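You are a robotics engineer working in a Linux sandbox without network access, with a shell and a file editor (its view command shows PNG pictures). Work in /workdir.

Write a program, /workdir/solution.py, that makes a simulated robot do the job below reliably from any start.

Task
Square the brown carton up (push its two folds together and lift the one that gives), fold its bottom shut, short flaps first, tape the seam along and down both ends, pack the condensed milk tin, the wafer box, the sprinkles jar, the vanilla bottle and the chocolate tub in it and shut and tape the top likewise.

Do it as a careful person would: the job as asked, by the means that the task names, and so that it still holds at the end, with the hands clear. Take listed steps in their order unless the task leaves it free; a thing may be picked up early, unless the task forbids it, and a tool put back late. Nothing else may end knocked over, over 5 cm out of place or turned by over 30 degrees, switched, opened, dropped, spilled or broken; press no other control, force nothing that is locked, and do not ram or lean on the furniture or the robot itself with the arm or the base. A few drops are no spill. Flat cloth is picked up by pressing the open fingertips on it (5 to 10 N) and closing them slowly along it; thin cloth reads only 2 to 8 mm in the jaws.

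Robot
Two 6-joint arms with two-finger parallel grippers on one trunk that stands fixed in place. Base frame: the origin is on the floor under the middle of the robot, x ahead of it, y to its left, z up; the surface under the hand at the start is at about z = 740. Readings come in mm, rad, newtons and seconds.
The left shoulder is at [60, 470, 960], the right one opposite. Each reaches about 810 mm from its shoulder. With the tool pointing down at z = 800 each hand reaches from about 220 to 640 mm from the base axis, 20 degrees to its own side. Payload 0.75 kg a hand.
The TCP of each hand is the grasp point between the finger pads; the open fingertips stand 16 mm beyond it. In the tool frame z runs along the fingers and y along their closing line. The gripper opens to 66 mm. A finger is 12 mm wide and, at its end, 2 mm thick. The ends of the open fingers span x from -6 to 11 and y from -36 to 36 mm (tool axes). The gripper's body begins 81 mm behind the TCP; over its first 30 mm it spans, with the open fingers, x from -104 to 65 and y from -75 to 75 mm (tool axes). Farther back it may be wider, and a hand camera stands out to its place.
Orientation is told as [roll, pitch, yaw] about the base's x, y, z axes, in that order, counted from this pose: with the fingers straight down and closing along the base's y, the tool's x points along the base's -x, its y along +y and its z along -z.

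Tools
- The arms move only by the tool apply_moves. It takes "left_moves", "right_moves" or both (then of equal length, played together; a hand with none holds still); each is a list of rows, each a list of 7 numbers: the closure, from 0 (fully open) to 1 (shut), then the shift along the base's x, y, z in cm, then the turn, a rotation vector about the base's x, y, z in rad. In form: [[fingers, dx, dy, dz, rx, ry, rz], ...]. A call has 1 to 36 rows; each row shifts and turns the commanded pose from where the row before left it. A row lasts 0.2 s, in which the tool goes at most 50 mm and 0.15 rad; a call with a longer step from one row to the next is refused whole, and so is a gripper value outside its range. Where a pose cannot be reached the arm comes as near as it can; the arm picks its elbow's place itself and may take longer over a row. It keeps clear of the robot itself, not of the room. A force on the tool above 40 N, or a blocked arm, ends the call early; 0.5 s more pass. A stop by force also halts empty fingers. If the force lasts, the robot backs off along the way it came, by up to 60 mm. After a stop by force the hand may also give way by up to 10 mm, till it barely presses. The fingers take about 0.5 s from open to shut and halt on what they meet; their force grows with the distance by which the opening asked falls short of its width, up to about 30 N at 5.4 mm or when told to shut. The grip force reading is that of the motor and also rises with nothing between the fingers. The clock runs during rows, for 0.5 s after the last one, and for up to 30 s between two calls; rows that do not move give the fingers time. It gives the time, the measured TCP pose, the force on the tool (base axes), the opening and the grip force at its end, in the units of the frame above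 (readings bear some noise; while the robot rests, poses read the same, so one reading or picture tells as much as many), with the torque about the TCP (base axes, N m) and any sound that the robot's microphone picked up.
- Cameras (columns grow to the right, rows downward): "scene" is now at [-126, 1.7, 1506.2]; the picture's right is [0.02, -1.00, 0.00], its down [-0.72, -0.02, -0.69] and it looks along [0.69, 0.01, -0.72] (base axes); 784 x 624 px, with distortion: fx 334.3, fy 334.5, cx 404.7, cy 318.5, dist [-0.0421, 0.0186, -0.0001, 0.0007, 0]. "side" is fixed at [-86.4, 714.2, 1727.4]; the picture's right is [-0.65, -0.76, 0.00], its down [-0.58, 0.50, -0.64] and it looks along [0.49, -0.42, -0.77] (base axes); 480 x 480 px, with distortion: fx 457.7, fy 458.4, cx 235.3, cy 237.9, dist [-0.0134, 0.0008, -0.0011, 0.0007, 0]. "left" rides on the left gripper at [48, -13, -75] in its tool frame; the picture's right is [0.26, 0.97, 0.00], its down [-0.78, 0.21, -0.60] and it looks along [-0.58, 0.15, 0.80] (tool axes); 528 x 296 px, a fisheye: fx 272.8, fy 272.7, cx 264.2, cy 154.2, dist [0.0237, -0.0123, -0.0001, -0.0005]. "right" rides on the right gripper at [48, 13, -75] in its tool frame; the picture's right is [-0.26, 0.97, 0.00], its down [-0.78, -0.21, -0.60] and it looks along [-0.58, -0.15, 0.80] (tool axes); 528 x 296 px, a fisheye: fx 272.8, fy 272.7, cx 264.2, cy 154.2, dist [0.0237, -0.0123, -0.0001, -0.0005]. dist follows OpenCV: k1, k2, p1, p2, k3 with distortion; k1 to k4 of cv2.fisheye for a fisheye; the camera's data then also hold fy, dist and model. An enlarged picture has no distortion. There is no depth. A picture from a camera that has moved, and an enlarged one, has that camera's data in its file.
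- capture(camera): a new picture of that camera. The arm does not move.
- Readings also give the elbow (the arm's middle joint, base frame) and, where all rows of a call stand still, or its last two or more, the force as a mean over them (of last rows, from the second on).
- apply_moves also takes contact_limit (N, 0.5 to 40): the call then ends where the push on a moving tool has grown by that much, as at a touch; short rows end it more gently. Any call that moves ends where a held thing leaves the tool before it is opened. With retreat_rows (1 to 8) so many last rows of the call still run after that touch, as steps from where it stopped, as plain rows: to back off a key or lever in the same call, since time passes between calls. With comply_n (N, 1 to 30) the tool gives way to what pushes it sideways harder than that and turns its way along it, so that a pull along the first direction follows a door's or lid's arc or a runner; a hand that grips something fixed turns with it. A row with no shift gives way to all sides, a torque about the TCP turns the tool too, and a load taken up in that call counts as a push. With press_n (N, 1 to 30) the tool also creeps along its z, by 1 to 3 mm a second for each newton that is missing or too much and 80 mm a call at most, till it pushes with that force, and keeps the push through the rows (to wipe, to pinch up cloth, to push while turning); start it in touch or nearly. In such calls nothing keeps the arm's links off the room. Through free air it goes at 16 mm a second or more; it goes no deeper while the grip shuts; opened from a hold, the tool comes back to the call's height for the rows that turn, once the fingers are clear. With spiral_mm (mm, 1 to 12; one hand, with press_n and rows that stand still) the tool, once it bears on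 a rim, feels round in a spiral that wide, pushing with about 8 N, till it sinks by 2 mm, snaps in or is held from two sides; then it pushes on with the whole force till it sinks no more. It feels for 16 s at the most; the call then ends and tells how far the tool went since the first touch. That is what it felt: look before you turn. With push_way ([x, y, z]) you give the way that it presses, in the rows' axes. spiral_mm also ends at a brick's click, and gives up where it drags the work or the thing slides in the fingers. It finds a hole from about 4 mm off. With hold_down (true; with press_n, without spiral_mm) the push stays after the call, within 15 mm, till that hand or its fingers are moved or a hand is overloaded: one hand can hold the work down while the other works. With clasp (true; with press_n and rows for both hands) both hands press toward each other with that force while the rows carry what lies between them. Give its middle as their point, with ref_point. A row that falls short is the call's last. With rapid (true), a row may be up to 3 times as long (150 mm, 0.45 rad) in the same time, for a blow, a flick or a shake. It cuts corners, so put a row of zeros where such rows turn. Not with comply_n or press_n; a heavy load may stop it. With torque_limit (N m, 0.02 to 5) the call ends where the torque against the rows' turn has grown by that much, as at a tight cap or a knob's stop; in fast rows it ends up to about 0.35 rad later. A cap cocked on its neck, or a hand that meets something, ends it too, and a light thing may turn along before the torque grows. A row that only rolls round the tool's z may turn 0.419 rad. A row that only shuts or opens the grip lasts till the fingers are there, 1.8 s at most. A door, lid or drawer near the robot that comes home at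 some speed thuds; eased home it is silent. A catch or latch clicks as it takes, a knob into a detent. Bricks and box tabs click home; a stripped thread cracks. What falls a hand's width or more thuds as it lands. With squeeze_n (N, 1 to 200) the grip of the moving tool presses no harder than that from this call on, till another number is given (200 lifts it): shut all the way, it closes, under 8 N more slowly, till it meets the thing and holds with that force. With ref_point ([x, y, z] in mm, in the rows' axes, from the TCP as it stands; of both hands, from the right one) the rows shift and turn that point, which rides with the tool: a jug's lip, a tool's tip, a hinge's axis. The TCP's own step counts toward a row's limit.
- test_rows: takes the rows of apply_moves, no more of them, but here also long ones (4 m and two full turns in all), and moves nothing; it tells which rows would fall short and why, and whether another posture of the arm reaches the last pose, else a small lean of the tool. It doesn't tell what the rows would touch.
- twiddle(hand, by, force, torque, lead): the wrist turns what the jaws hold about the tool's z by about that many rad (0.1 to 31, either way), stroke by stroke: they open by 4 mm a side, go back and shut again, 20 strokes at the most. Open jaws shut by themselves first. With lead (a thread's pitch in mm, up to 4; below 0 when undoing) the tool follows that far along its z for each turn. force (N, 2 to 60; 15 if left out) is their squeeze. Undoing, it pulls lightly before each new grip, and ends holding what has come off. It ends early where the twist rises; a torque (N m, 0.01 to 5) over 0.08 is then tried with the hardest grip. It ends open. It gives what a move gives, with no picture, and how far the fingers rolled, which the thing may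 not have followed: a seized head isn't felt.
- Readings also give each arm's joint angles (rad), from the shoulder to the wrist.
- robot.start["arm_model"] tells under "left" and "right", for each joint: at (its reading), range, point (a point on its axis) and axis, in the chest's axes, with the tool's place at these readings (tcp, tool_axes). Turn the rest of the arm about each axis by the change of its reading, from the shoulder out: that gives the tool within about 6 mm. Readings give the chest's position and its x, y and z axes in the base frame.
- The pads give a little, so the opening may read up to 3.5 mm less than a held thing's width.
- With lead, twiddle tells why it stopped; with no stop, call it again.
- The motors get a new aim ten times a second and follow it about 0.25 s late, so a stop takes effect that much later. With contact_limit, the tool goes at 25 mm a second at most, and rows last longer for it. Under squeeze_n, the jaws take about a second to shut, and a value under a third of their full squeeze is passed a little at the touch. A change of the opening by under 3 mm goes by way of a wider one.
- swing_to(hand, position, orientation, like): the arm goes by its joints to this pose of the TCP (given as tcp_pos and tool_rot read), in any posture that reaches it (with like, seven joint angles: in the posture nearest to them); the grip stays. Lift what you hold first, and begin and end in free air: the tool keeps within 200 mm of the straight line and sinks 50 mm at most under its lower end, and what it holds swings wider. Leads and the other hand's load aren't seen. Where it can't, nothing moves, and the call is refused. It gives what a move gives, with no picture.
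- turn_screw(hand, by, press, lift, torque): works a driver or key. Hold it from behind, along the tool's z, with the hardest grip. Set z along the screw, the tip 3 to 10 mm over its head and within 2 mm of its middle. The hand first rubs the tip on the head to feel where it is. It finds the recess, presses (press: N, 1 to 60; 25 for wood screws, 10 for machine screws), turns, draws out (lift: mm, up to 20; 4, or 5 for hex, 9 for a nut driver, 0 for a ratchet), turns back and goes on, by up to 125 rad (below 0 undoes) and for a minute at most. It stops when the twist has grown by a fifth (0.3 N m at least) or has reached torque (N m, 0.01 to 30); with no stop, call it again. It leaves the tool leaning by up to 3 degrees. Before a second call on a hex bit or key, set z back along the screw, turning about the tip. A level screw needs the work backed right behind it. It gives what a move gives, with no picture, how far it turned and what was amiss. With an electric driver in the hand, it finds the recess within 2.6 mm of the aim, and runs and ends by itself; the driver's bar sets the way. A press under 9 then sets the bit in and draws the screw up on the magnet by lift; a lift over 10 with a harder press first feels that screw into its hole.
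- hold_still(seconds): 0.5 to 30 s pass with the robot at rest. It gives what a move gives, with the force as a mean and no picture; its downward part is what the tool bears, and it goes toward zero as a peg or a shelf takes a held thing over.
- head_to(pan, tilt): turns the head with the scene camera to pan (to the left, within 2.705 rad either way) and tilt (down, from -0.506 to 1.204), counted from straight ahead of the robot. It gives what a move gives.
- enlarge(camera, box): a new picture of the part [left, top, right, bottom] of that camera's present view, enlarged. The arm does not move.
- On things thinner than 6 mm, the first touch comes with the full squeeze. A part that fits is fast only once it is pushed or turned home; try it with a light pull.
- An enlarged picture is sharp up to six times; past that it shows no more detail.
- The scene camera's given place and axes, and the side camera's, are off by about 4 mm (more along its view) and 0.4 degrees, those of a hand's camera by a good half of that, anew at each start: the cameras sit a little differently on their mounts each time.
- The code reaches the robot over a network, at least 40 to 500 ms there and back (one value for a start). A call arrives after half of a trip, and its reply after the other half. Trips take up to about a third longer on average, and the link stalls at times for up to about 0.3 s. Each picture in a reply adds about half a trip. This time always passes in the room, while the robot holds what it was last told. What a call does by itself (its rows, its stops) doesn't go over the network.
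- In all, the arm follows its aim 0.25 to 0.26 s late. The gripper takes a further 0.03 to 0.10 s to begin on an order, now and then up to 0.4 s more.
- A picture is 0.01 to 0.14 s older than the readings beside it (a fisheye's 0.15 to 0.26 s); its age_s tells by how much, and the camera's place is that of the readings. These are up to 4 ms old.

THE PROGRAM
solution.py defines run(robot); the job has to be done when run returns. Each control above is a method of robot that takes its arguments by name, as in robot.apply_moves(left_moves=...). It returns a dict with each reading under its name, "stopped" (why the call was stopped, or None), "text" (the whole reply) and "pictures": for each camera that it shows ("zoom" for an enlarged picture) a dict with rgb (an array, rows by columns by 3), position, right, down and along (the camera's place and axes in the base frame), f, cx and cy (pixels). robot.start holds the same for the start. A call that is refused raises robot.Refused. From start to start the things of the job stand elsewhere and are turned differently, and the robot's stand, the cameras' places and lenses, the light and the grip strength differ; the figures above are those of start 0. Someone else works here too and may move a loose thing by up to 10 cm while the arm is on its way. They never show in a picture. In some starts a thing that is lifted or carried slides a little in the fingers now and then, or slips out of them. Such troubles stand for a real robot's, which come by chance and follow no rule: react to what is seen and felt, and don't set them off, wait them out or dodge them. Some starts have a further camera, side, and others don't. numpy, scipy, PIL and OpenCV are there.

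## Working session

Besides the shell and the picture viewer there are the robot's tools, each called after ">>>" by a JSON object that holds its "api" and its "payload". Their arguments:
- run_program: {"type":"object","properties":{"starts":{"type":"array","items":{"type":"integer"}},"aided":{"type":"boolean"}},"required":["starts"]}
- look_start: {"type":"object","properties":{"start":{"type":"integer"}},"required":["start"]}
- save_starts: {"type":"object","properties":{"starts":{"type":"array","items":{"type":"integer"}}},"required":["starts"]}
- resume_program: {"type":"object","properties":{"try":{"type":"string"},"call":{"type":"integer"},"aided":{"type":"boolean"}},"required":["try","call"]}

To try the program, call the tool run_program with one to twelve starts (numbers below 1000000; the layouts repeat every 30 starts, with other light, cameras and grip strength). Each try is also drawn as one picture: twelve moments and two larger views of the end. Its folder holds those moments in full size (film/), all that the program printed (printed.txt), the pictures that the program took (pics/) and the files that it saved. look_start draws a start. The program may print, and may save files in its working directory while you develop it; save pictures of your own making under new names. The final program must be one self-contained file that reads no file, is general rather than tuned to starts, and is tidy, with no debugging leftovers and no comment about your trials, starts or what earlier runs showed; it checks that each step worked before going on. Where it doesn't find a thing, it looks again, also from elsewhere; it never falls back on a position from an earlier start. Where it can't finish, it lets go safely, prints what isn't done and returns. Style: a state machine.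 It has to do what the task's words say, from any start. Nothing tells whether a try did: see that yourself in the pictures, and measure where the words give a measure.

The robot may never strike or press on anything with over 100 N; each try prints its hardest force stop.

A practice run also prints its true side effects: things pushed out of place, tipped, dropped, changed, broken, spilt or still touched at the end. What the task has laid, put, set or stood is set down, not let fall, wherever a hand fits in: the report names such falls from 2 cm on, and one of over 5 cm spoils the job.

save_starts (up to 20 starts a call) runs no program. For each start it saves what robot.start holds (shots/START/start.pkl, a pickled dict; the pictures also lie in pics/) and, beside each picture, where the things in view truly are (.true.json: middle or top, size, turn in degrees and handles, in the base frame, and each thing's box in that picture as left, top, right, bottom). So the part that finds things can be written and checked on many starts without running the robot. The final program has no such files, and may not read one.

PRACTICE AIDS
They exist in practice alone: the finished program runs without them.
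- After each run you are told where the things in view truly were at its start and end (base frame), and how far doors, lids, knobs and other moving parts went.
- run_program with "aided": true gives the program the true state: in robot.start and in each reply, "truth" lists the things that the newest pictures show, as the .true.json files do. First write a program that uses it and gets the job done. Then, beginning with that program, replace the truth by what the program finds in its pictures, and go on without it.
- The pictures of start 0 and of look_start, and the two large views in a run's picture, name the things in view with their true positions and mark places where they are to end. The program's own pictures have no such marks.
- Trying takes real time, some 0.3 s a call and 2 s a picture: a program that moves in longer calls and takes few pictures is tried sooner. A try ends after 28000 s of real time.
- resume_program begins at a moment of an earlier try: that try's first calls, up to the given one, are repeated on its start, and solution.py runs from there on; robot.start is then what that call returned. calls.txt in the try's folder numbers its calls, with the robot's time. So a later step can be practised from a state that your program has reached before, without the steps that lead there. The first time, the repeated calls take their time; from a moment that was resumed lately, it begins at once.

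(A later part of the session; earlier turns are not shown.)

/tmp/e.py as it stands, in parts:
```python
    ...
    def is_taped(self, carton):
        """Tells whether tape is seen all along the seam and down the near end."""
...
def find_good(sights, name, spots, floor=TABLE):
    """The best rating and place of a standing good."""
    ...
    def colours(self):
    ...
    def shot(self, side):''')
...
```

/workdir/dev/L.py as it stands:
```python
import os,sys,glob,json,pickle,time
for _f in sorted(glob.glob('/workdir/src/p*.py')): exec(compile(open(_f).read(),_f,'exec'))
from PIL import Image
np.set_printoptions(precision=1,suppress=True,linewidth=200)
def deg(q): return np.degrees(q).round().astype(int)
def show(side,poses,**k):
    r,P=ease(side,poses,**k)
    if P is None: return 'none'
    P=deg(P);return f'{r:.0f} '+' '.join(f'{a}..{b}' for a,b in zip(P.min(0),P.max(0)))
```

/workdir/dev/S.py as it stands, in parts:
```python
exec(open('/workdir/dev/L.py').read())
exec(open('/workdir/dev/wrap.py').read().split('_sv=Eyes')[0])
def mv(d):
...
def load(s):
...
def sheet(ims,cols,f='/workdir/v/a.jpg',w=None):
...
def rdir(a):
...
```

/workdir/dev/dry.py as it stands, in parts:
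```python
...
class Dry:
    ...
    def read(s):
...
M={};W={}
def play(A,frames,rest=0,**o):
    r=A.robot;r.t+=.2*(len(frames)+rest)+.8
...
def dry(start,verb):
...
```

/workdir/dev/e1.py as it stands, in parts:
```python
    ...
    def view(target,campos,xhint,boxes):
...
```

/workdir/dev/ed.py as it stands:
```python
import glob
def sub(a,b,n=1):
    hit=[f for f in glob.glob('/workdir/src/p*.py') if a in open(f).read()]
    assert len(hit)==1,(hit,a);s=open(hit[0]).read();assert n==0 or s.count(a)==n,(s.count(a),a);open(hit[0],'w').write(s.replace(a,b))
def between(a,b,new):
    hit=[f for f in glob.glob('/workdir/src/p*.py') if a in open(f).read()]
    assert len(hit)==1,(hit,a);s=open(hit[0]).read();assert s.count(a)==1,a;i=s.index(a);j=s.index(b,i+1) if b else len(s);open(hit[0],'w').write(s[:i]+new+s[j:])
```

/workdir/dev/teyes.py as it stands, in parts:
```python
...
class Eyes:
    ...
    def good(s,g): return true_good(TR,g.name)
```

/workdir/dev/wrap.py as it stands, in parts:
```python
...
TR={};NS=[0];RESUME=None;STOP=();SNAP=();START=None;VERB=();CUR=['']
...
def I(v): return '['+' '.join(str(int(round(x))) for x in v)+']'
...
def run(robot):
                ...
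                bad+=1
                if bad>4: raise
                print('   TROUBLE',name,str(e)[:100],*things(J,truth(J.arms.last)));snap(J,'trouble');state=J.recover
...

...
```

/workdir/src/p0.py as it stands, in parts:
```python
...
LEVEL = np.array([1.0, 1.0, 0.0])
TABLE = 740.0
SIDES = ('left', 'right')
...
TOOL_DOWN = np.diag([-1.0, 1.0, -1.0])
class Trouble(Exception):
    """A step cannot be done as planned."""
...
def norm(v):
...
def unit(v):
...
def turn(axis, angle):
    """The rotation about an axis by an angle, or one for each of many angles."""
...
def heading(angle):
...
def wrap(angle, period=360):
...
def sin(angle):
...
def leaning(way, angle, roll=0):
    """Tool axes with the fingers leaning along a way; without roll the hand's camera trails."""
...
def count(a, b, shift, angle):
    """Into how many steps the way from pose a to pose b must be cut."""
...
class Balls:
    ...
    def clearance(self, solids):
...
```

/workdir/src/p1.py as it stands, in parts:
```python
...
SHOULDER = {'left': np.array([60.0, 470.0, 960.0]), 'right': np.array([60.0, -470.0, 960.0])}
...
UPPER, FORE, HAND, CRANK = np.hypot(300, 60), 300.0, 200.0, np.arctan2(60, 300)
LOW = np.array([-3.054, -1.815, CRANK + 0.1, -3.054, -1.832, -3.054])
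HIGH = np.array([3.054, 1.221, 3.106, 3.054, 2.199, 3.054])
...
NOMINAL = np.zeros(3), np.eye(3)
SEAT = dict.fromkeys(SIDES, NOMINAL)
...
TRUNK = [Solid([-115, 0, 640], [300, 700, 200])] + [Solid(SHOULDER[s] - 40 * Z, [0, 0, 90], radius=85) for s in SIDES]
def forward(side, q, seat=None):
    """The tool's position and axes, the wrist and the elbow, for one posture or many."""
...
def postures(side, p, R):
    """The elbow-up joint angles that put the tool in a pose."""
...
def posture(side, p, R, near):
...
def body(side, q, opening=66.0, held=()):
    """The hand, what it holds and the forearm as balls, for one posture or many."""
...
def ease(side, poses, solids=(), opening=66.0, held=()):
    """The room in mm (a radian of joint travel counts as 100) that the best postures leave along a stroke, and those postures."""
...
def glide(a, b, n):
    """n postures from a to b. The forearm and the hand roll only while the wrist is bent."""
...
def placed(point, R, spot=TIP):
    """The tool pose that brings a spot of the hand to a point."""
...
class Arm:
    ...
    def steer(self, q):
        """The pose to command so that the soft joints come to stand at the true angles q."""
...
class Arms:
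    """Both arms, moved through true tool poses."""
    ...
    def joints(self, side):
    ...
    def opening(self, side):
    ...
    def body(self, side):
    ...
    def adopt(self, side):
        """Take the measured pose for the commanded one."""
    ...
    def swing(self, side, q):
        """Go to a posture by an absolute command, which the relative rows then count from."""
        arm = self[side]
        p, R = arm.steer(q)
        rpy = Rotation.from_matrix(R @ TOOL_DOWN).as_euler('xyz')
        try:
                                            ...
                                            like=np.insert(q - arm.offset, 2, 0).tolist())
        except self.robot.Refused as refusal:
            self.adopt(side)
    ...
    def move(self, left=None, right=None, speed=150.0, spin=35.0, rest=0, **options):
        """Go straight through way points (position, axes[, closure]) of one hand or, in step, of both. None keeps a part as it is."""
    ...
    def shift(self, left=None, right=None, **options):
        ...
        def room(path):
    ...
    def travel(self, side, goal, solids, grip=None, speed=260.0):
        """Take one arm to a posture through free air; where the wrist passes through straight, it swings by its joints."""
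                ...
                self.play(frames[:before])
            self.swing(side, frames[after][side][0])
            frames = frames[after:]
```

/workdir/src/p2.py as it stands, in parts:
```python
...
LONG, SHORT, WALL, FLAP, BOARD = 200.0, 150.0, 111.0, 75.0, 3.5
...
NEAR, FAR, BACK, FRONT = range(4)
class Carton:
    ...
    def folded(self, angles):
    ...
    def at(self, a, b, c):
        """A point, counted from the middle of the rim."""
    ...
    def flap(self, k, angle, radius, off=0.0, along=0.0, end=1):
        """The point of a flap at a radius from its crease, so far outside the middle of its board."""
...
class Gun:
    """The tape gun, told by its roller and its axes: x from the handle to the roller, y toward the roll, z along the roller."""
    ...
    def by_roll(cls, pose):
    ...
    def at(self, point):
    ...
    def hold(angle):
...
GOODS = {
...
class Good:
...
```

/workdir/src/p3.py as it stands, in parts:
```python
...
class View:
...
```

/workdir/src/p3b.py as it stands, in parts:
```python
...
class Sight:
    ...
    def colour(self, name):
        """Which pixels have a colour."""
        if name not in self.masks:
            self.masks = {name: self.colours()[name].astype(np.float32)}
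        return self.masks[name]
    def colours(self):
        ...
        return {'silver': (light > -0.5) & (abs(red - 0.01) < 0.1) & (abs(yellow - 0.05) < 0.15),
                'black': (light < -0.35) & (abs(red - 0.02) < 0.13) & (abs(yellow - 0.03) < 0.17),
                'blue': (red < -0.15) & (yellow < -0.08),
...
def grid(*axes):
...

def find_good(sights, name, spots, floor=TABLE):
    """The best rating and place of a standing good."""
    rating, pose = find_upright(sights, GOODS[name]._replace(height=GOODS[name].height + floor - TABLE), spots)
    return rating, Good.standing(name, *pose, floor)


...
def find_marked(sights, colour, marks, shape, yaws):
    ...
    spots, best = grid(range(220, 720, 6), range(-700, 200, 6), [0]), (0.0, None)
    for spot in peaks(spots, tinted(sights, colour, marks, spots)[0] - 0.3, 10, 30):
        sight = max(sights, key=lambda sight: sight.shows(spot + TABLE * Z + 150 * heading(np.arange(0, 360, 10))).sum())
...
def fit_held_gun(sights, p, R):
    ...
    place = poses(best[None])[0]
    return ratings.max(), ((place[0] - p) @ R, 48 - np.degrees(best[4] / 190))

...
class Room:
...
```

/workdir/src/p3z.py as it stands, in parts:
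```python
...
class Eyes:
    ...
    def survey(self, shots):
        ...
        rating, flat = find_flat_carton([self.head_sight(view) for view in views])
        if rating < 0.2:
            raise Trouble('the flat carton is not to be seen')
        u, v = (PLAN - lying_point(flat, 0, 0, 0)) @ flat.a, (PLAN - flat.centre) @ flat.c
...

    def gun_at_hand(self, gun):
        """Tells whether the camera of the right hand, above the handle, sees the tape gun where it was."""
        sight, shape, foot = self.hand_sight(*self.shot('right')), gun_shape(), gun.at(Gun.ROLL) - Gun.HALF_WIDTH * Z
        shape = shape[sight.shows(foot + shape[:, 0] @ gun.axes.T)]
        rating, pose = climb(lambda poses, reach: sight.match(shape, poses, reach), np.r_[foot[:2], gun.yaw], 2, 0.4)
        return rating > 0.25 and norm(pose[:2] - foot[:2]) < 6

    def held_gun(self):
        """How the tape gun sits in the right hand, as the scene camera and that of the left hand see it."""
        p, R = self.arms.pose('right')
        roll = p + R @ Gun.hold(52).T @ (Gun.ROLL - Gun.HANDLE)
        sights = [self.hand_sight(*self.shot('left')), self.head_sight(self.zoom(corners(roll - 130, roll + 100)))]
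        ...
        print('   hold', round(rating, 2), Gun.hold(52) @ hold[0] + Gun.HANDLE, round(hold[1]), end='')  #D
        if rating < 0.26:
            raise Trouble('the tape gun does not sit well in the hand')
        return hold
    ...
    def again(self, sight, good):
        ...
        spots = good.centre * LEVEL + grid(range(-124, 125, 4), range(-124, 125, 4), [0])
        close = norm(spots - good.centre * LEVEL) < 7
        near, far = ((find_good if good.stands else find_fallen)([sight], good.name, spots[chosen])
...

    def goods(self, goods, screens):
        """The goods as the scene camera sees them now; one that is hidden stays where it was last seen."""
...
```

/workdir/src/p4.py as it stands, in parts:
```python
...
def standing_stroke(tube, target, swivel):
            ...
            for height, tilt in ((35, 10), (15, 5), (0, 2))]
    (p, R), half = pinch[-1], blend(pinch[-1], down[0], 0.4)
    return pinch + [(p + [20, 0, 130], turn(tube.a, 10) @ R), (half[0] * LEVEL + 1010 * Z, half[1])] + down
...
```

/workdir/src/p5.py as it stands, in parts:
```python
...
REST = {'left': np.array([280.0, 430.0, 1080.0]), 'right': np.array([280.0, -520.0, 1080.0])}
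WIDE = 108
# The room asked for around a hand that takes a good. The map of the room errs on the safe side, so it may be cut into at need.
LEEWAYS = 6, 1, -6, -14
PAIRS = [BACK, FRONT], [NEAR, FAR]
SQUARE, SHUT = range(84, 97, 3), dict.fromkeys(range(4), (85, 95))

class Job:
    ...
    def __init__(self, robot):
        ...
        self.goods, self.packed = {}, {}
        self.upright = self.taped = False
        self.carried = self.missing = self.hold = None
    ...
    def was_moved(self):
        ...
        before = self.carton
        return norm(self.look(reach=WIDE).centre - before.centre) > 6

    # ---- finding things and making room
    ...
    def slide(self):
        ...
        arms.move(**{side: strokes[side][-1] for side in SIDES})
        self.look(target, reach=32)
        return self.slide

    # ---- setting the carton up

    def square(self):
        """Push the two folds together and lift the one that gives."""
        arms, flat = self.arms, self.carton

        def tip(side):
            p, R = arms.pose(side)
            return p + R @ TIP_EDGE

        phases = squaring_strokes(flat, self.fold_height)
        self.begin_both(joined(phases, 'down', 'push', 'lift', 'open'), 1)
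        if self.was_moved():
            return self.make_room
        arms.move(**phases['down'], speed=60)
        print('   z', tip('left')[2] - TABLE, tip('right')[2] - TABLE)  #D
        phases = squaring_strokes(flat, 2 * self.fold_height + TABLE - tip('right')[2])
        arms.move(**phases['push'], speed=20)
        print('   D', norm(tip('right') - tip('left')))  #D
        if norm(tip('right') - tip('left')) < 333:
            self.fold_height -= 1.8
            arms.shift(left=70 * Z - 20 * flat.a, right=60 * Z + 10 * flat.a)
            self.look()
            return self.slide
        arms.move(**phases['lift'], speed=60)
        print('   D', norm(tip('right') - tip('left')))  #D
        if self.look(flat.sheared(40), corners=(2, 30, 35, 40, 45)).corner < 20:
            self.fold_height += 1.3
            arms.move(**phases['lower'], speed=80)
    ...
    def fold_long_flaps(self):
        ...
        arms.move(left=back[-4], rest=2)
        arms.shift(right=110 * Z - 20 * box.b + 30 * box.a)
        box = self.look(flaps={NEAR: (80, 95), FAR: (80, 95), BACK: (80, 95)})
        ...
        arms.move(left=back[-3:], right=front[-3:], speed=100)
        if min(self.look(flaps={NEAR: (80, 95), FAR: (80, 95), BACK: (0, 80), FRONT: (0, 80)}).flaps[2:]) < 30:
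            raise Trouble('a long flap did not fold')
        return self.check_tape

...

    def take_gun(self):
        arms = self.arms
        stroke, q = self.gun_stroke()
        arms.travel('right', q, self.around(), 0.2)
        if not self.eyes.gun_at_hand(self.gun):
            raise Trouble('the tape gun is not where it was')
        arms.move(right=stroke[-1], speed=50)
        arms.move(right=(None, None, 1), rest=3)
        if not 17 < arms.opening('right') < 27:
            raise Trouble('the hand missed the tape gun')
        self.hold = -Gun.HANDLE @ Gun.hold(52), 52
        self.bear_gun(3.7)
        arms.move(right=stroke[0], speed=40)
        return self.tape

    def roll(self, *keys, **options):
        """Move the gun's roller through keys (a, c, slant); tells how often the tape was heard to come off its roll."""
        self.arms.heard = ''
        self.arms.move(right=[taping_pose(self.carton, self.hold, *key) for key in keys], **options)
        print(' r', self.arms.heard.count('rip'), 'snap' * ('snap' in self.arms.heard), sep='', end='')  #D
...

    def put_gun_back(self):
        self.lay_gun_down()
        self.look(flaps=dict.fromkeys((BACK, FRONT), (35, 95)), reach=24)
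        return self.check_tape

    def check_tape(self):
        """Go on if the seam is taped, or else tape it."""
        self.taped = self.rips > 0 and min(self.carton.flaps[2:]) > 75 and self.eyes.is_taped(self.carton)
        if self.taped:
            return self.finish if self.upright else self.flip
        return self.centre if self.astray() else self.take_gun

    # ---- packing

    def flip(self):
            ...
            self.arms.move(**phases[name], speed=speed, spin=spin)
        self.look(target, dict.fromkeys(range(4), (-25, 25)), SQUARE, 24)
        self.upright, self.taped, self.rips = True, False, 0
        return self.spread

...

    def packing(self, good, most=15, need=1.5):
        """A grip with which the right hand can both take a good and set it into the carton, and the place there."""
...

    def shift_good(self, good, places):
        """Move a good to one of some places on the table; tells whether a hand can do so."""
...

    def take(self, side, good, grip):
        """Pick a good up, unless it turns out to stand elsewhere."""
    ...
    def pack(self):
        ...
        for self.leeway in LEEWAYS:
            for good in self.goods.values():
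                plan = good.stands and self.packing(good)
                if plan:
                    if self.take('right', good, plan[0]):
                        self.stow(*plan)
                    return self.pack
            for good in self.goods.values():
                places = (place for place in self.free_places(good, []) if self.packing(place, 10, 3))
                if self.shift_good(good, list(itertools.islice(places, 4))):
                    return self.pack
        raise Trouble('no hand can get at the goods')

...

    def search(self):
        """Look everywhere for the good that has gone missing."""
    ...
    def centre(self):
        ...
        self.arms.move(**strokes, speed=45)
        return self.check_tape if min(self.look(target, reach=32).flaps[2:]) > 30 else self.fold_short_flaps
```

View /workdir/v/a.jpg

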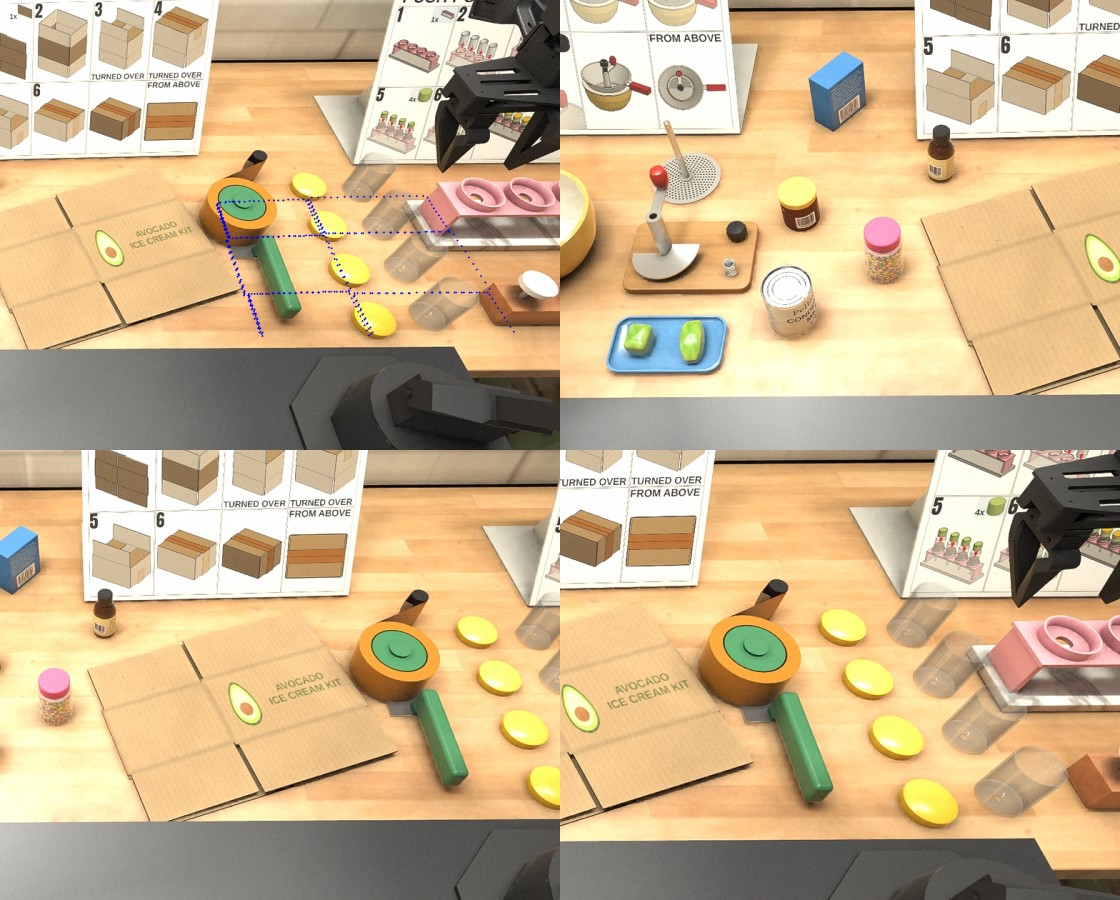

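```bash
cd /workdir && cat >> dev/S.py <<'E'
def pic(f):
    d=json.load(open(f.rsplit('.',1)[0]+'.json'));d['rgb']=np.array(Image.open(f).convert('RGB'));return View(d)
def strips(d):
    fs=sorted(glob.glob(d+'/pics/*zoom*.[pj][np]g'))[:4];SEAT.update(dict.fromkeys(SIDES,NOMINAL))
    rest=[body(s,postures(s,REST[s],TOOL_DOWN)[0]) for s in SIDES]
    return [Sight(pic(f),rest+TRUNK[:1]) for f in fs] if len(fs)==4 else None
E
cat > /tmp/t.py <<'E'
exec(open('/workdir/dev/S.py').read())
done=set()
for d in sorted(glob.glob('/workdir/runs/06[5-8]_*'))[::-1]:
    s=d.split('start')[1]
    if s in done: continue
    S=strips(d)
    if not S: continue
    done.add(s)
    spots=grid(range(220, 720, 6), range(-700, 200, 6), [0]);ring8=heading(np.arange(0, 360, 45))
    a=tinted(S,'lime',12*Z+13*ring8,spots)[0];b=tinted(S,'lime',12*Z+50*ring8,spots)[0]
    P=peaks(spots,a-.3,60,30)
    t0=time.time();r,c=find_flat_carton(S);logo=lying_point(c,85,0,0)
    print(s,'%.2f'%r,I(c.pose),len(P),[k for k,p in enumerate(P) if norm((p-logo)*LEVEL)<20],'%.1fs'%(time.time()-t0),'%.2f'%find_gun(S)[0])
    if s=='29': sheet([x.colour('lime')*255 for x in S[1:]],3,w=400)
E
python3 /tmp/t.py
```

```text
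29 0.24 [352 -576 -90] 55 [0, 27] 0.6s 0.62
21 0.47 [422 -191 -86] 14 [5, 8] 0.6s 0.62
2 0.34 [343 -150 -118] 12 [2, 7] 0.7s 0.61
15 0.40 [393 -212 -89] 13 [4] 0.7s 0.63
13 0.47 [483 -121 -77] 14 [3] 0.7s 0.59
1 0.38 [428 -119 -80] 12 [3, 7] 0.7s 0.53
0 0.45 [487 -120 -94] 13 [7] 0.6s 0.61
9 0.35 [351 -165 -64] 12 [3] 0.7s 0.56
8 0.43 [428 -185 -97] 15 [3, 6] 0.7s 0.63
4 0.39 [455 -212 -82] 13 [2, 5] 0.6s 0.64
3 0.37 [417 -210 -90] 14 [2, 6] 0.6s 0.62
18 0.41 [448 -159 -77] 12 [8, 9] 0.6s 0.59
6 0.41 [456 -104 -64] 13 [3, 5] 0.6s 0.62
5 0.44 [398 -205 -95] 14 [3] 0.6s 0.57
19 0.46 [506 -204 -94] 15 [3] 0.6s 0.53
```

View /workdir/v/a.jpg

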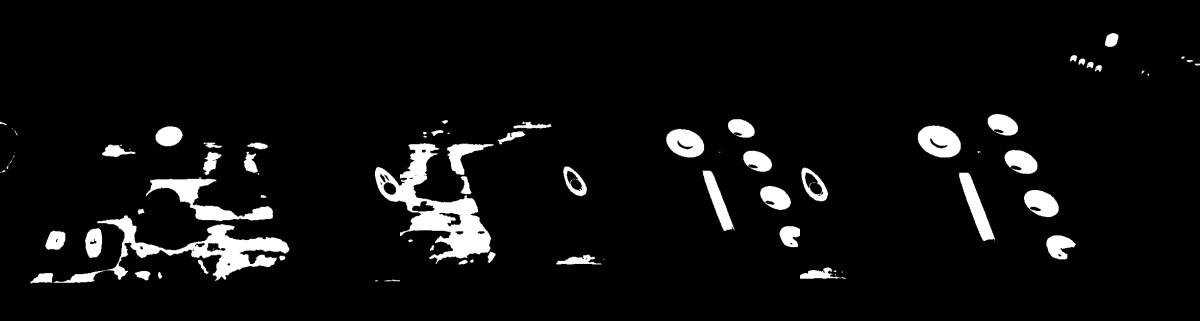

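```bash
cd /workdir && python3 - <<'E'
exec(open('dev/ed.py').read())
sub("48 - np.degrees(best[4] / 190)","48 + np.degrees(best[4] / 190)")
sub("'black': (light < -0.35) & (abs","'black': (light < (-0.35 if self.view.angles is None else 0.4)) & (abs")
sub("""        \"\"\"Which pixels have a colour.\"\"\"
        if name not in self.masks:
            self.masks = {name: self.colours()[name].astype(np.float32)}""","""        \"\"\"Which pixels have a colour; None stands for any.\"\"\"
        if name not in self.masks:
            self.masks = {name: np.float32(self.colours()[name] if name else np.ones(self.view.size[::-1]))}""")
sub("""def find_good(sights, name, spots, floor=TABLE):
    \"\"\"The best rating and place of a standing good.\"\"\"
    rating, pose = find_upright(sights, GOODS[name]._replace(height=GOODS[name].height + floor - TABLE), spots)
""","""def find_good(sights, name, spots, floor=TABLE):
    \"\"\"The best rating and place of a standing good. At a single spot its edges alone count, as its lid may glare.\"\"\"
    kind = GOODS[name]
    rating, pose = find_upright(sights, kind._replace(height=kind.height + floor - TABLE, colour=kind.colour if len(spots) > 1 else None), spots)
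""")
sub("[0] - 0.3, 10, 30)","[0] - 0.25, 90, 30)")
sub("if rating < 0.2:\n            raise Trouble('the flat","if rating < 0.26:\n            raise Trouble('the flat")
between("    def gun_at_hand","    def held_gun",'''    def gun_at_hand(self, gun):
        """The tape gun as the camera of the right hand sees it from above the handle."""
        sight, shape, foot = self.hand_sight(*self.shot('right')), gun_shape(), gun.at(Gun.ROLL) - Gun.HALF_WIDTH * Z
        shape = shape[sight.shows(foot + shape[:, 0] @ gun.axes.T)]
        rating, pose = climb(lambda poses, reach: sight.match(shape, poses, reach), np.r_[foot[:2], gun.yaw], 3, 0.4)
        print('   gun %.2f' % rating, pose - [*foot[:2], gun.yaw], end='')  #D
        if rating < 0.3:
            raise Trouble('the tape gun is not where it was')
        return Gun.by_roll(pose)

''')
between("        close = norm(spots - good.centre","    def goods(",'''        find = find_good if good.stands else find_fallen
        near = find([sight], good.name, good.centre[None] * LEVEL)
        far = find([sight], good.name, spots[(norm(spots - good.centre * LEVEL) < 9) | (self.room.bare_around(spots) > 5)])
        print('   again', good.name, '%.2f %.2f' % (near[0], far[0]), near[1].centre - good.centre, far[1].centre - good.centre, file=open('log.txt', 'a'))  #D
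        stays = near[0] > max(0.15, 0.7 * far[0]) and norm(near[1].centre - good.centre) < 12
        return near[1] if stays else far[1] if far[0] > 0.22 else None

''')
sub("""        arm = self[side]
        p, R = arm.steer(q)
        rpy""","""        arm, before = self[side], self[side].q
        p, R = arm.steer(q)
        rpy""")
between("        except self.robot.Refused as refusal:","    def play(",'''        except self.robot.Refused:
            print('   refused', side)  #D
            arm.q = before
            return False
        arm.command = p, R
        if self.last['stopped']:
            raise Trouble(self.last['stopped'])
        return True

    def settle(self):
        """Give both arms a known command that keeps them where they are."""
        for side in SIDES:
            self.adopt(side)
            with contextlib.suppress(Trouble):
                self.swing(side, np.clip(self[side].q, LOW + 0.05, HIGH - 0.05))

''')
sub('"""Go to a posture by an absolute command, which the relative rows then count from."""','"""Go to a posture by an absolute command, which the relative rows then count from; tells whether the robot did."""')
sub("""            self.swing(side, frames[after][side][0])
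            frames = frames[after:]""","""            if not self.swing(side, frames[after][side][0]):
                self.play(frames[before:after + 1])
                if np.abs(self.joints(side) - arm.q).max() > 0.5:
                    raise Trouble(f'the {side} wrist did not turn over')
            frames = frames[after:]""")
# job
sub("self.upright = self.taped = False","self.upright = self.shut = self.taped = False")
between("    def take_gun","    def roll(",'''    def take_gun(self):
        arms = self.arms
        arms.travel('right', self.gun_stroke()[1], self.around(), 0.2)
        self.gun = self.eyes.gun_at_hand(self.gun)
        stroke, q = self.gun_stroke()
        arms.travel('right', q, self.around())
        arms.move(right=stroke[-1], speed=50)
        arms.move(right=(None, None, 1), rest=3)
        if 17 < arms.opening('right') < 27:
            self.hold = -Gun.HANDLE @ Gun.hold(52), 52
            self.bear_gun(3.7)
            arms.move(right=stroke[0], speed=40)
        if not 17 < arms.opening('right') < 27:
            arms.move(right=(None, None, 0.2), rest=2)
            self.bear_gun(0)
            raise Trouble('the tape gun is not in the hand')
        return self.tape

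''')
between("    def put_gun_back","    # ---- packing",'''    def put_gun_back(self):
        self.lay_gun_down()
        self.look(flaps=SPRUNG, reach=24)
        return self.check_tape

    def check_tape(self):
        """Go on if the seam is taped, or else tape it."""
        if self.rips and self.eyes.is_taped(self.carton):
            self.carton, self.taped = self.carton.folded(dict.fromkeys(range(4), 90)), True
            return self.finish if self.upright else self.flip
        self.carton = self.carton.folded({BACK: 50, FRONT: 45})
        return self.centre if self.astray() else self.take_gun

''')
sub("SQUARE, SHUT = range(84, 97, 3), dict.fromkeys(range(4), (85, 95))","""SQUARE = range(84, 97, 3)
SHUT = dict.fromkeys(range(4), (85, 95))
SPRUNG = {**SHUT, BACK: (35, 95), FRONT: (35, 95)}""")
sub("""        if min(self.look(flaps={NEAR: (80, 95), FAR: (80, 95), BACK: (0, 80), FRONT: (0, 80)}).flaps[2:]) < 30:
            raise Trouble('a long flap did not fold')
""","""        if min(self.look(flaps={**SHUT, BACK: (0, 80), FRONT: (0, 80)}).flaps[2:]) < 30:
            raise Trouble('a long flap did not fold')
        self.shut = True
""")
sub("""        self.look(target, dict.fromkeys(range(4), (-25, 25)), SQUARE, 24)
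        self.upright, self.taped, self.rips = True, False, 0
""","""        self.carton, self.upright, self.shut, self.taped, self.rips = target, True, False, False, 0
        self.look(target, dict.fromkeys(range(4), (-25, 25)), SQUARE, 24)
""")
between("        self.look(reach=WIDE)\n        box = self.look(flaps=dict.fromkeys((BACK, FRONT), (-90","    def search",'''        if self.shut:
            self.look(flaps=SPRUNG, reach=WIDE)
            return self.check_tape
        self.look(reach=WIDE)
        box = self.look(flaps=dict.fromkeys(range(4), (-90, 100)), corners=SQUARE if self.upright else range(24, 97, 6), reach=32)
        if self.missing:
            return self.search
        if box.corner < 78 or not self.upright and max(box.flaps[:2]) < 25:
            return self.stand
        if self.upright and self.goods:
            return self.spread
        if box.flaps[BACK] > 30 and min(box.flaps[:2]) > 70:
            self.begin_both({'left': [placed(box.at(-135, 0, 100), leaning(box.a, 60))], 'right': [placed(box.at(0, -20, 90), leaning(box.b, 8))]}, 0)
            return self.fold_long_flaps
        return self.raise_flaps

''')
sub("arms.shift(right=110 * Z - 20 * box.b + 30 * box.a)","arms.move(right=placed(box.at(30, -40, 92), leaning(box.b, 8)))")
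sub("""        return self.check_tape if min(self.look(target, reach=32).flaps[2:]) > 30 else self.fold_short_flaps
""","""        self.look(target, reach=32)
        return self.check_tape if self.shut else self.fold_short_flaps

    def undone(self):
        \"\"\"The parts of the job that are still to do.\"\"\"
        parts = ['square the carton up', 'fold its bottom shut', 'tape its bottom', 'pack the ' + ', the '.join(self.goods or GOODS),
                 'fold its top shut', 'tape its top']
        if self.upright:
            return parts[4 - bool(self.goods) + self.shut + self.taped:]
        return parts[bool(self.carton and self.carton.corner > 78) + self.shut + self.taped:]


def run(robot):
    job = Job(robot)
    state, troubles = job.survey, []
    for _ in range(MOST_STEPS):
        try:
            state = state()
        except (Trouble, robot.Refused) as trouble:
            print(f'{state.__name__}: {trouble}')
            troubles.append(str(trouble))
            state = job.recover if len(troubles) < MOST_TROUBLES and troubles.count(str(trouble)) < MOST_REPEATS else None
        if not state:
            break
    if job.undone():
        with contextlib.suppress(Trouble, robot.Refused):
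            job.let_go()
        print('Not done: ' + '; '.join(job.undone()) + '.')
    else:
        print('The carton is packed, shut and taped.')
""")
sub("WIDE = 108\n","MOST_STEPS, MOST_TROUBLES, MOST_REPEATS = 130, 16, 5\nWIDE = 108\n")
sub("""    (p, R), half = pinch[-1]""","""    if tube.c[2] > 0.5:
        pinch = [placed(tube.flap(BACK, tube.flaps[BACK], FLAP - depth, along=-5), leaning(-tube.a, swivel)) for depth in (-60, -10, 20, 45, 30, 10, 10)]
        return pinch + down[1:]
    (p, R), half = pinch[-1]""")
E
python3 - <<'E'
s=open('/workdir/dev/wrap.py').read()
s=s.replace("if bad>4: raise","TB.append(str(e))\n                if bad>7 or TB.count(str(e))>2: raise").replace("TR={};","TB=[];TR={};")
open('/workdir/dev/wrap.py','w').write(s)
E
cat > /tmp/t.py <<'E'
import sys
sys.argv=['x']
exec(open('/workdir/dev/dry.py').read().split("if __name__")[0])
dry(23,False)
g=J.goods['wafer box'];box=J.carton;print(g.centre,g.yaw,box.pose)
J.leeway=-14
pl=J.free_places(g,[]);print([(I(p.centre),bool(J.packing(p,10,3))) for p in pl[:8]])
for m in manners(g,90):
    n=[len(J.takings(s,g,m)) for s in SIDES]
    if any(n): print(m,n,end='; ')
print(find_flat_carton(strips(rdir('68_29')))[0])
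E
python3 /tmp/t.py | cut -c1-900
```

```text
23 r-jar0 r-box30 l-tin0 l-bottle5 take_gun(room3) put_gun_back(room3) flip(trunk2) | r-bottle10 l-tin0 r-tin5 r-jar15 pack(trunk3) l-tub22 r-tub5 FAIL pack no hand can get at the goods t534 cpu32
[564.  -6. 780.] 42.633752008544214 [ 405. -170.  -46.]
[('[236 -142 780]', False), ('[244 -110 780]', False), ('[244 18 780]', True), ('[244 -14 780]', True), ('[260 -86 780]', False), ('[244 -46 780]', False), ('[260 42 780]', True), ('[268 2 780]', True)]
(30, 0, 0) [0, 1]; (30, 13, 0) [0, 1]; (30, -13, 0) [0, 1]; (30, 0, -10) [0, 1]; (30, 26, 0) [0, 1]; (30, -26, 0) [0, 1]; (30, 13, 10) [0, 1]; (30, -13, -10) [0, 1]; 0.43450600558278957
```

```bash
cd /workdir && python3 - <<'E'
exec(open('dev/ed.py').read())
between("    def shift_good","    def take(self",'''    def shift_good(self, good, places, suits=bool):
        """Move a good to one of some places on the table that suits; tells whether a hand can do so."""
        solids, suited = self.around(good.name), {}
        turns = good.yaw + np.array(sorted(range(-160, 181, 20), key=abs))
        if not good.kind.radius:
            places = [Good(good.name, place.centre, turn(Z, place.yaw + yaw)) for place in places for yaw in (0, 30, -30, 60, -60)]
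        for manner, side in itertools.product(manners(good, 90), SIDES):
            reach = UPPER + FORE + HAND * sin(manner[0]) - 8
            near = [place for place in places if norm((place.centre - SHOULDER[side]) * LEVEL) < reach]
            for place, grip in itertools.product(near, self.takings(side, good, manner)[:4] if near else []):
                for yaw in turns if good.kind.radius else (place.yaw, place.yaw + 180):
                    target = Good(good.name, place.centre, turn(Z, yaw))
                    if suited.get(place, True) and ease(side, setting_stroke(target, grip), solids, grip.opening)[0] > max(self.leeway + 2, 2):
                        suited[place] = suits(place)
                        if suited[place]:
                            if self.take(side, good, grip):
                                self.set_down(side, target, grip, 20, grip.opening)
                                self.goods[good.name] = place
                            return True
        return False

''')
between("            for good in self.goods.values():\n                plan = good.stands","        raise Trouble('no hand can",'''            for good in self.goods.values():
                plan = good.stands and self.packing(good, 15 if self.leeway > 0 else 40, self.leeway / 4)
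                if plan:
                    if self.take('right', good, plan[0]):
                        self.stow(*plan)
                    return self.pack
            for good in self.goods.values():
                if self.shift_good(good, self.free_places(good, []), lambda place: self.packing(place, 10, 1.5 + self.leeway / 4)):
                    return self.pack
''')
sub("def packing(self, good, most=15, need=1.5):","def packing(self, good, most, need):")
E
time dev/par dev/dry.py | sed 's/take_gun([^)]*)//g; s/put_gun_back([^)]*)//g; s/flip(trunk2)//'
```

```text
1 l-jar0 l-tin0  | l-tin0 r-tin15 l-box15 r-box10 l-jar0 r-jar10 l-bottle0 r-bottle10 l-tub15 r-tub0 t728 cpu8
2 l-bottle22 l-tin0    | r-bottle10 l-tin0 r-tin5 l-jar0 r-jar10 l-tub22 r-tub0 l-box22 pack(room-5) r-box0  tape(room-9)  t711 cpu15
4 l-jar0 l-box5    | r-jar10 l-tin40 r-tin5 l-box0 r-box0 l-bottle0 r-bottle10 l-tub40 r-tub0   t710 cpu10
8    | r-tin10 l-box5 r-box0 l-jar0 r-jar10 l-bottle0 r-bottle10 l-tub10 r-tub0   t682 cpu8
9 l-tin0 l-bottle0    | r-tin5 l-box15 r-box0 l-jar0 r-jar10 l-bottle0 r-bottle10 l-tub0 r-tub0   t717 cpu9
13 l-bottle0  | r-bottle10 l-tin0 r-tin5 l-box40 r-box10 l-jar0 r-jar10 l-tub0 r-tub5 t680 cpu7
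15 l-bottle0 l-tin5  | r-bottle10 l-tin5 r-tin5 l-box0 r-box10 l-jar0 r-jar10 l-tub22 r-tub0 t701 cpu8
18 l-bottle0 l-box40    | r-bottle10 l-tin0 r-tin5 l-box30 r-box0 l-jar5 r-jar10 l-tub0 r-tub0   t711 cpu8
19 r-tin5 l-bottle5  | r-tin5 l-box10 r-box0 l-jar22 r-jar10 l-bottle0 r-bottle10 l-tub0 r-tub0 t715 cpu8
21 l-box0   flip(trunk2 room-5) | r-box0 l-tin0 r-tin5 l-jar0 r-jar10 l-bottle0 r-bottle10 l-tub50 r-tub0  tape(room-4)  t703 cpu9
23 r-jar0 r-box30 l-tin0 l-bottle0    | l-tin0 r-tin5 l-bottle0 r-bottle10 r-jar15 pack(trunk3) l-tub22 r-tub0 r-box30 FAIL pack the right arm finds no free way t575 cpu24
29 r-bottle22 l-jar0  | r-bottle10 l-tin0 r-tin5 l-box30 r-box0 l-jar0 r-jar10 l-tub0 r-tub0 tape(room-10) t717 cpu8
real	1m7.200s
user	2m1.157s
sys	0m1.045s
```

```bash
cd /workdir && cat > /tmp/t.py <<'E'
import sys
sys.argv=['x']
exec(open('/workdir/dev/dry.py').read().split("if __name__")[0])
_r=Arms.route
def r(A,*a):
    global LA;LA=a;return _r(A,*a)
Arms.route=r
dry(23,False)
side,a,b,so=LA[:4];print(np.degrees(a),np.degrees(b),forward(side,a)[0],forward(side,b)[0])
for q in list(glide(a,b,7)): print(I([body(side,q,36,J.arms[side].held).clearance([s]) for s in so]))
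E
python3 /tmp/t.py | cut -c1-900
```

```text
23 r-jar0 r-box30 l-tin0 l-bottle0 take_gun(room3) put_gun_back(room3) flip(trunk2) | l-tin0 r-tin5 l-bottle0 r-bottle10 r-jar15 pack(trunk3) l-tub22 r-tub0 r-box30 FAIL pack the right arm finds no free way t575 cpu24
[42.6 60.3 39.2  0.  50.5 -0. ] [ 79.5  36.6  85.8 -36.3  52.6  91.4] [564.8  -5.3 834.1] [246.6  18.4 831.5]
[199 528 176 17 152 128 97 109 90 99 53 151 93 102 5 113 122 125 117 182 348 422 366 68 436]
[208 469 174 10 143 103 100 104 41 119 36 161 44 121 -11 125 93 126 89 166 383 457 391 74 394]
[178 418 173 6 133 98 109 100 41 157 36 164 9 158 -14 134 62 146 60 135 415 490 415 29 359]
[121 375 172 5 122 77 136 102 26 197 25 135 -7 198 9 136 58 174 60 116 445 520 436 12 335]
[68 342 173 6 127 83 169 123 54 237 55 109 -17 238 57 111 74 197 78 113 473 548 456 22 324]
[28 322 174 9 146 106 203 144 84 272 93 103 11 273 100 107 96 223 101 119 493 573 473 32 327]
[17 315 175 14 166 128 234 160 109 301 124 113 37 301 131 116 118 246 124 127 501 591 487 58 341]
```

```bash
cd /workdir && cat >> /tmp/t.py <<'E'
for q in (a,b):
    p,R=forward(side,q)[:2];inward = unit((SHOULDER[side] - p) * LEVEL)
    for step in (50 * Z, 130 * Z + 30 * inward, -60 * R[:, 2], 100 * Z - 100 * R[:, 2], 150 * Z + 150 * inward):
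        n=posture(side,p+step,R,q)
        print(n is not None and I(body(side,glide(q,n,8),36,J.arms[side].held).clearance(so)))
print(J.arms.opening(side),J.arms[side].grip,len(LA),LA[4:])
E
python3 /tmp/t.py | tail -11
```

```text
[5 -1 -6 -8 -5 1 7 14]
[5 -11 1 20 39 36 32 25]
[5 -4 -12 -11 -3 6 14 18]
[5 -8 18 42 35 27 32 47]
[5 -7 20 8 -14 -14 -5 24]
[14 21 23 23 23 23 22 22]
[14 22 21 20 20 26 37 45]
[14 18 14 10 6 1 -3 -7]
[14 18 13 10 26 49 75 101]
[14 15 7 2 15 18 12 26]
36.0 1 5 (2.444444444444444,)
```

```bash
cd /workdir && python3 - <<'E'
exec(open('dev/ed.py').read())
sub("""            for step in (50 * Z, 130 * Z + 30 * inward, -60 * R[:, 2], 100 * Z - 100 * R[:, 2], 150 * Z + 150 * inward):
""","""            aside = 60 * Z + 45 * heading(np.arange(0, 360, 60))
            for step in (50 * Z, 130 * Z + 30 * inward, -60 * R[:, 2], 100 * Z - 100 * R[:, 2], 150 * Z + 150 * inward, *aside):
""")
E
python3 dev/dry.py 23 23 | tail -1; dev/mk "SNAP=('put_gun_back','raise_flaps')"
```

```text
23 r-jar0 r-box30 l-tin0 l-bottle0 take_gun(room3) put_gun_back(room3) flip(trunk2) | l-tin0 r-tin5 l-bottle0 r-bottle10 r-jar15 pack(trunk3) l-tub22 r-tub0 r-box30 FAIL pack the right arm finds no free way t575 cpu24
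```

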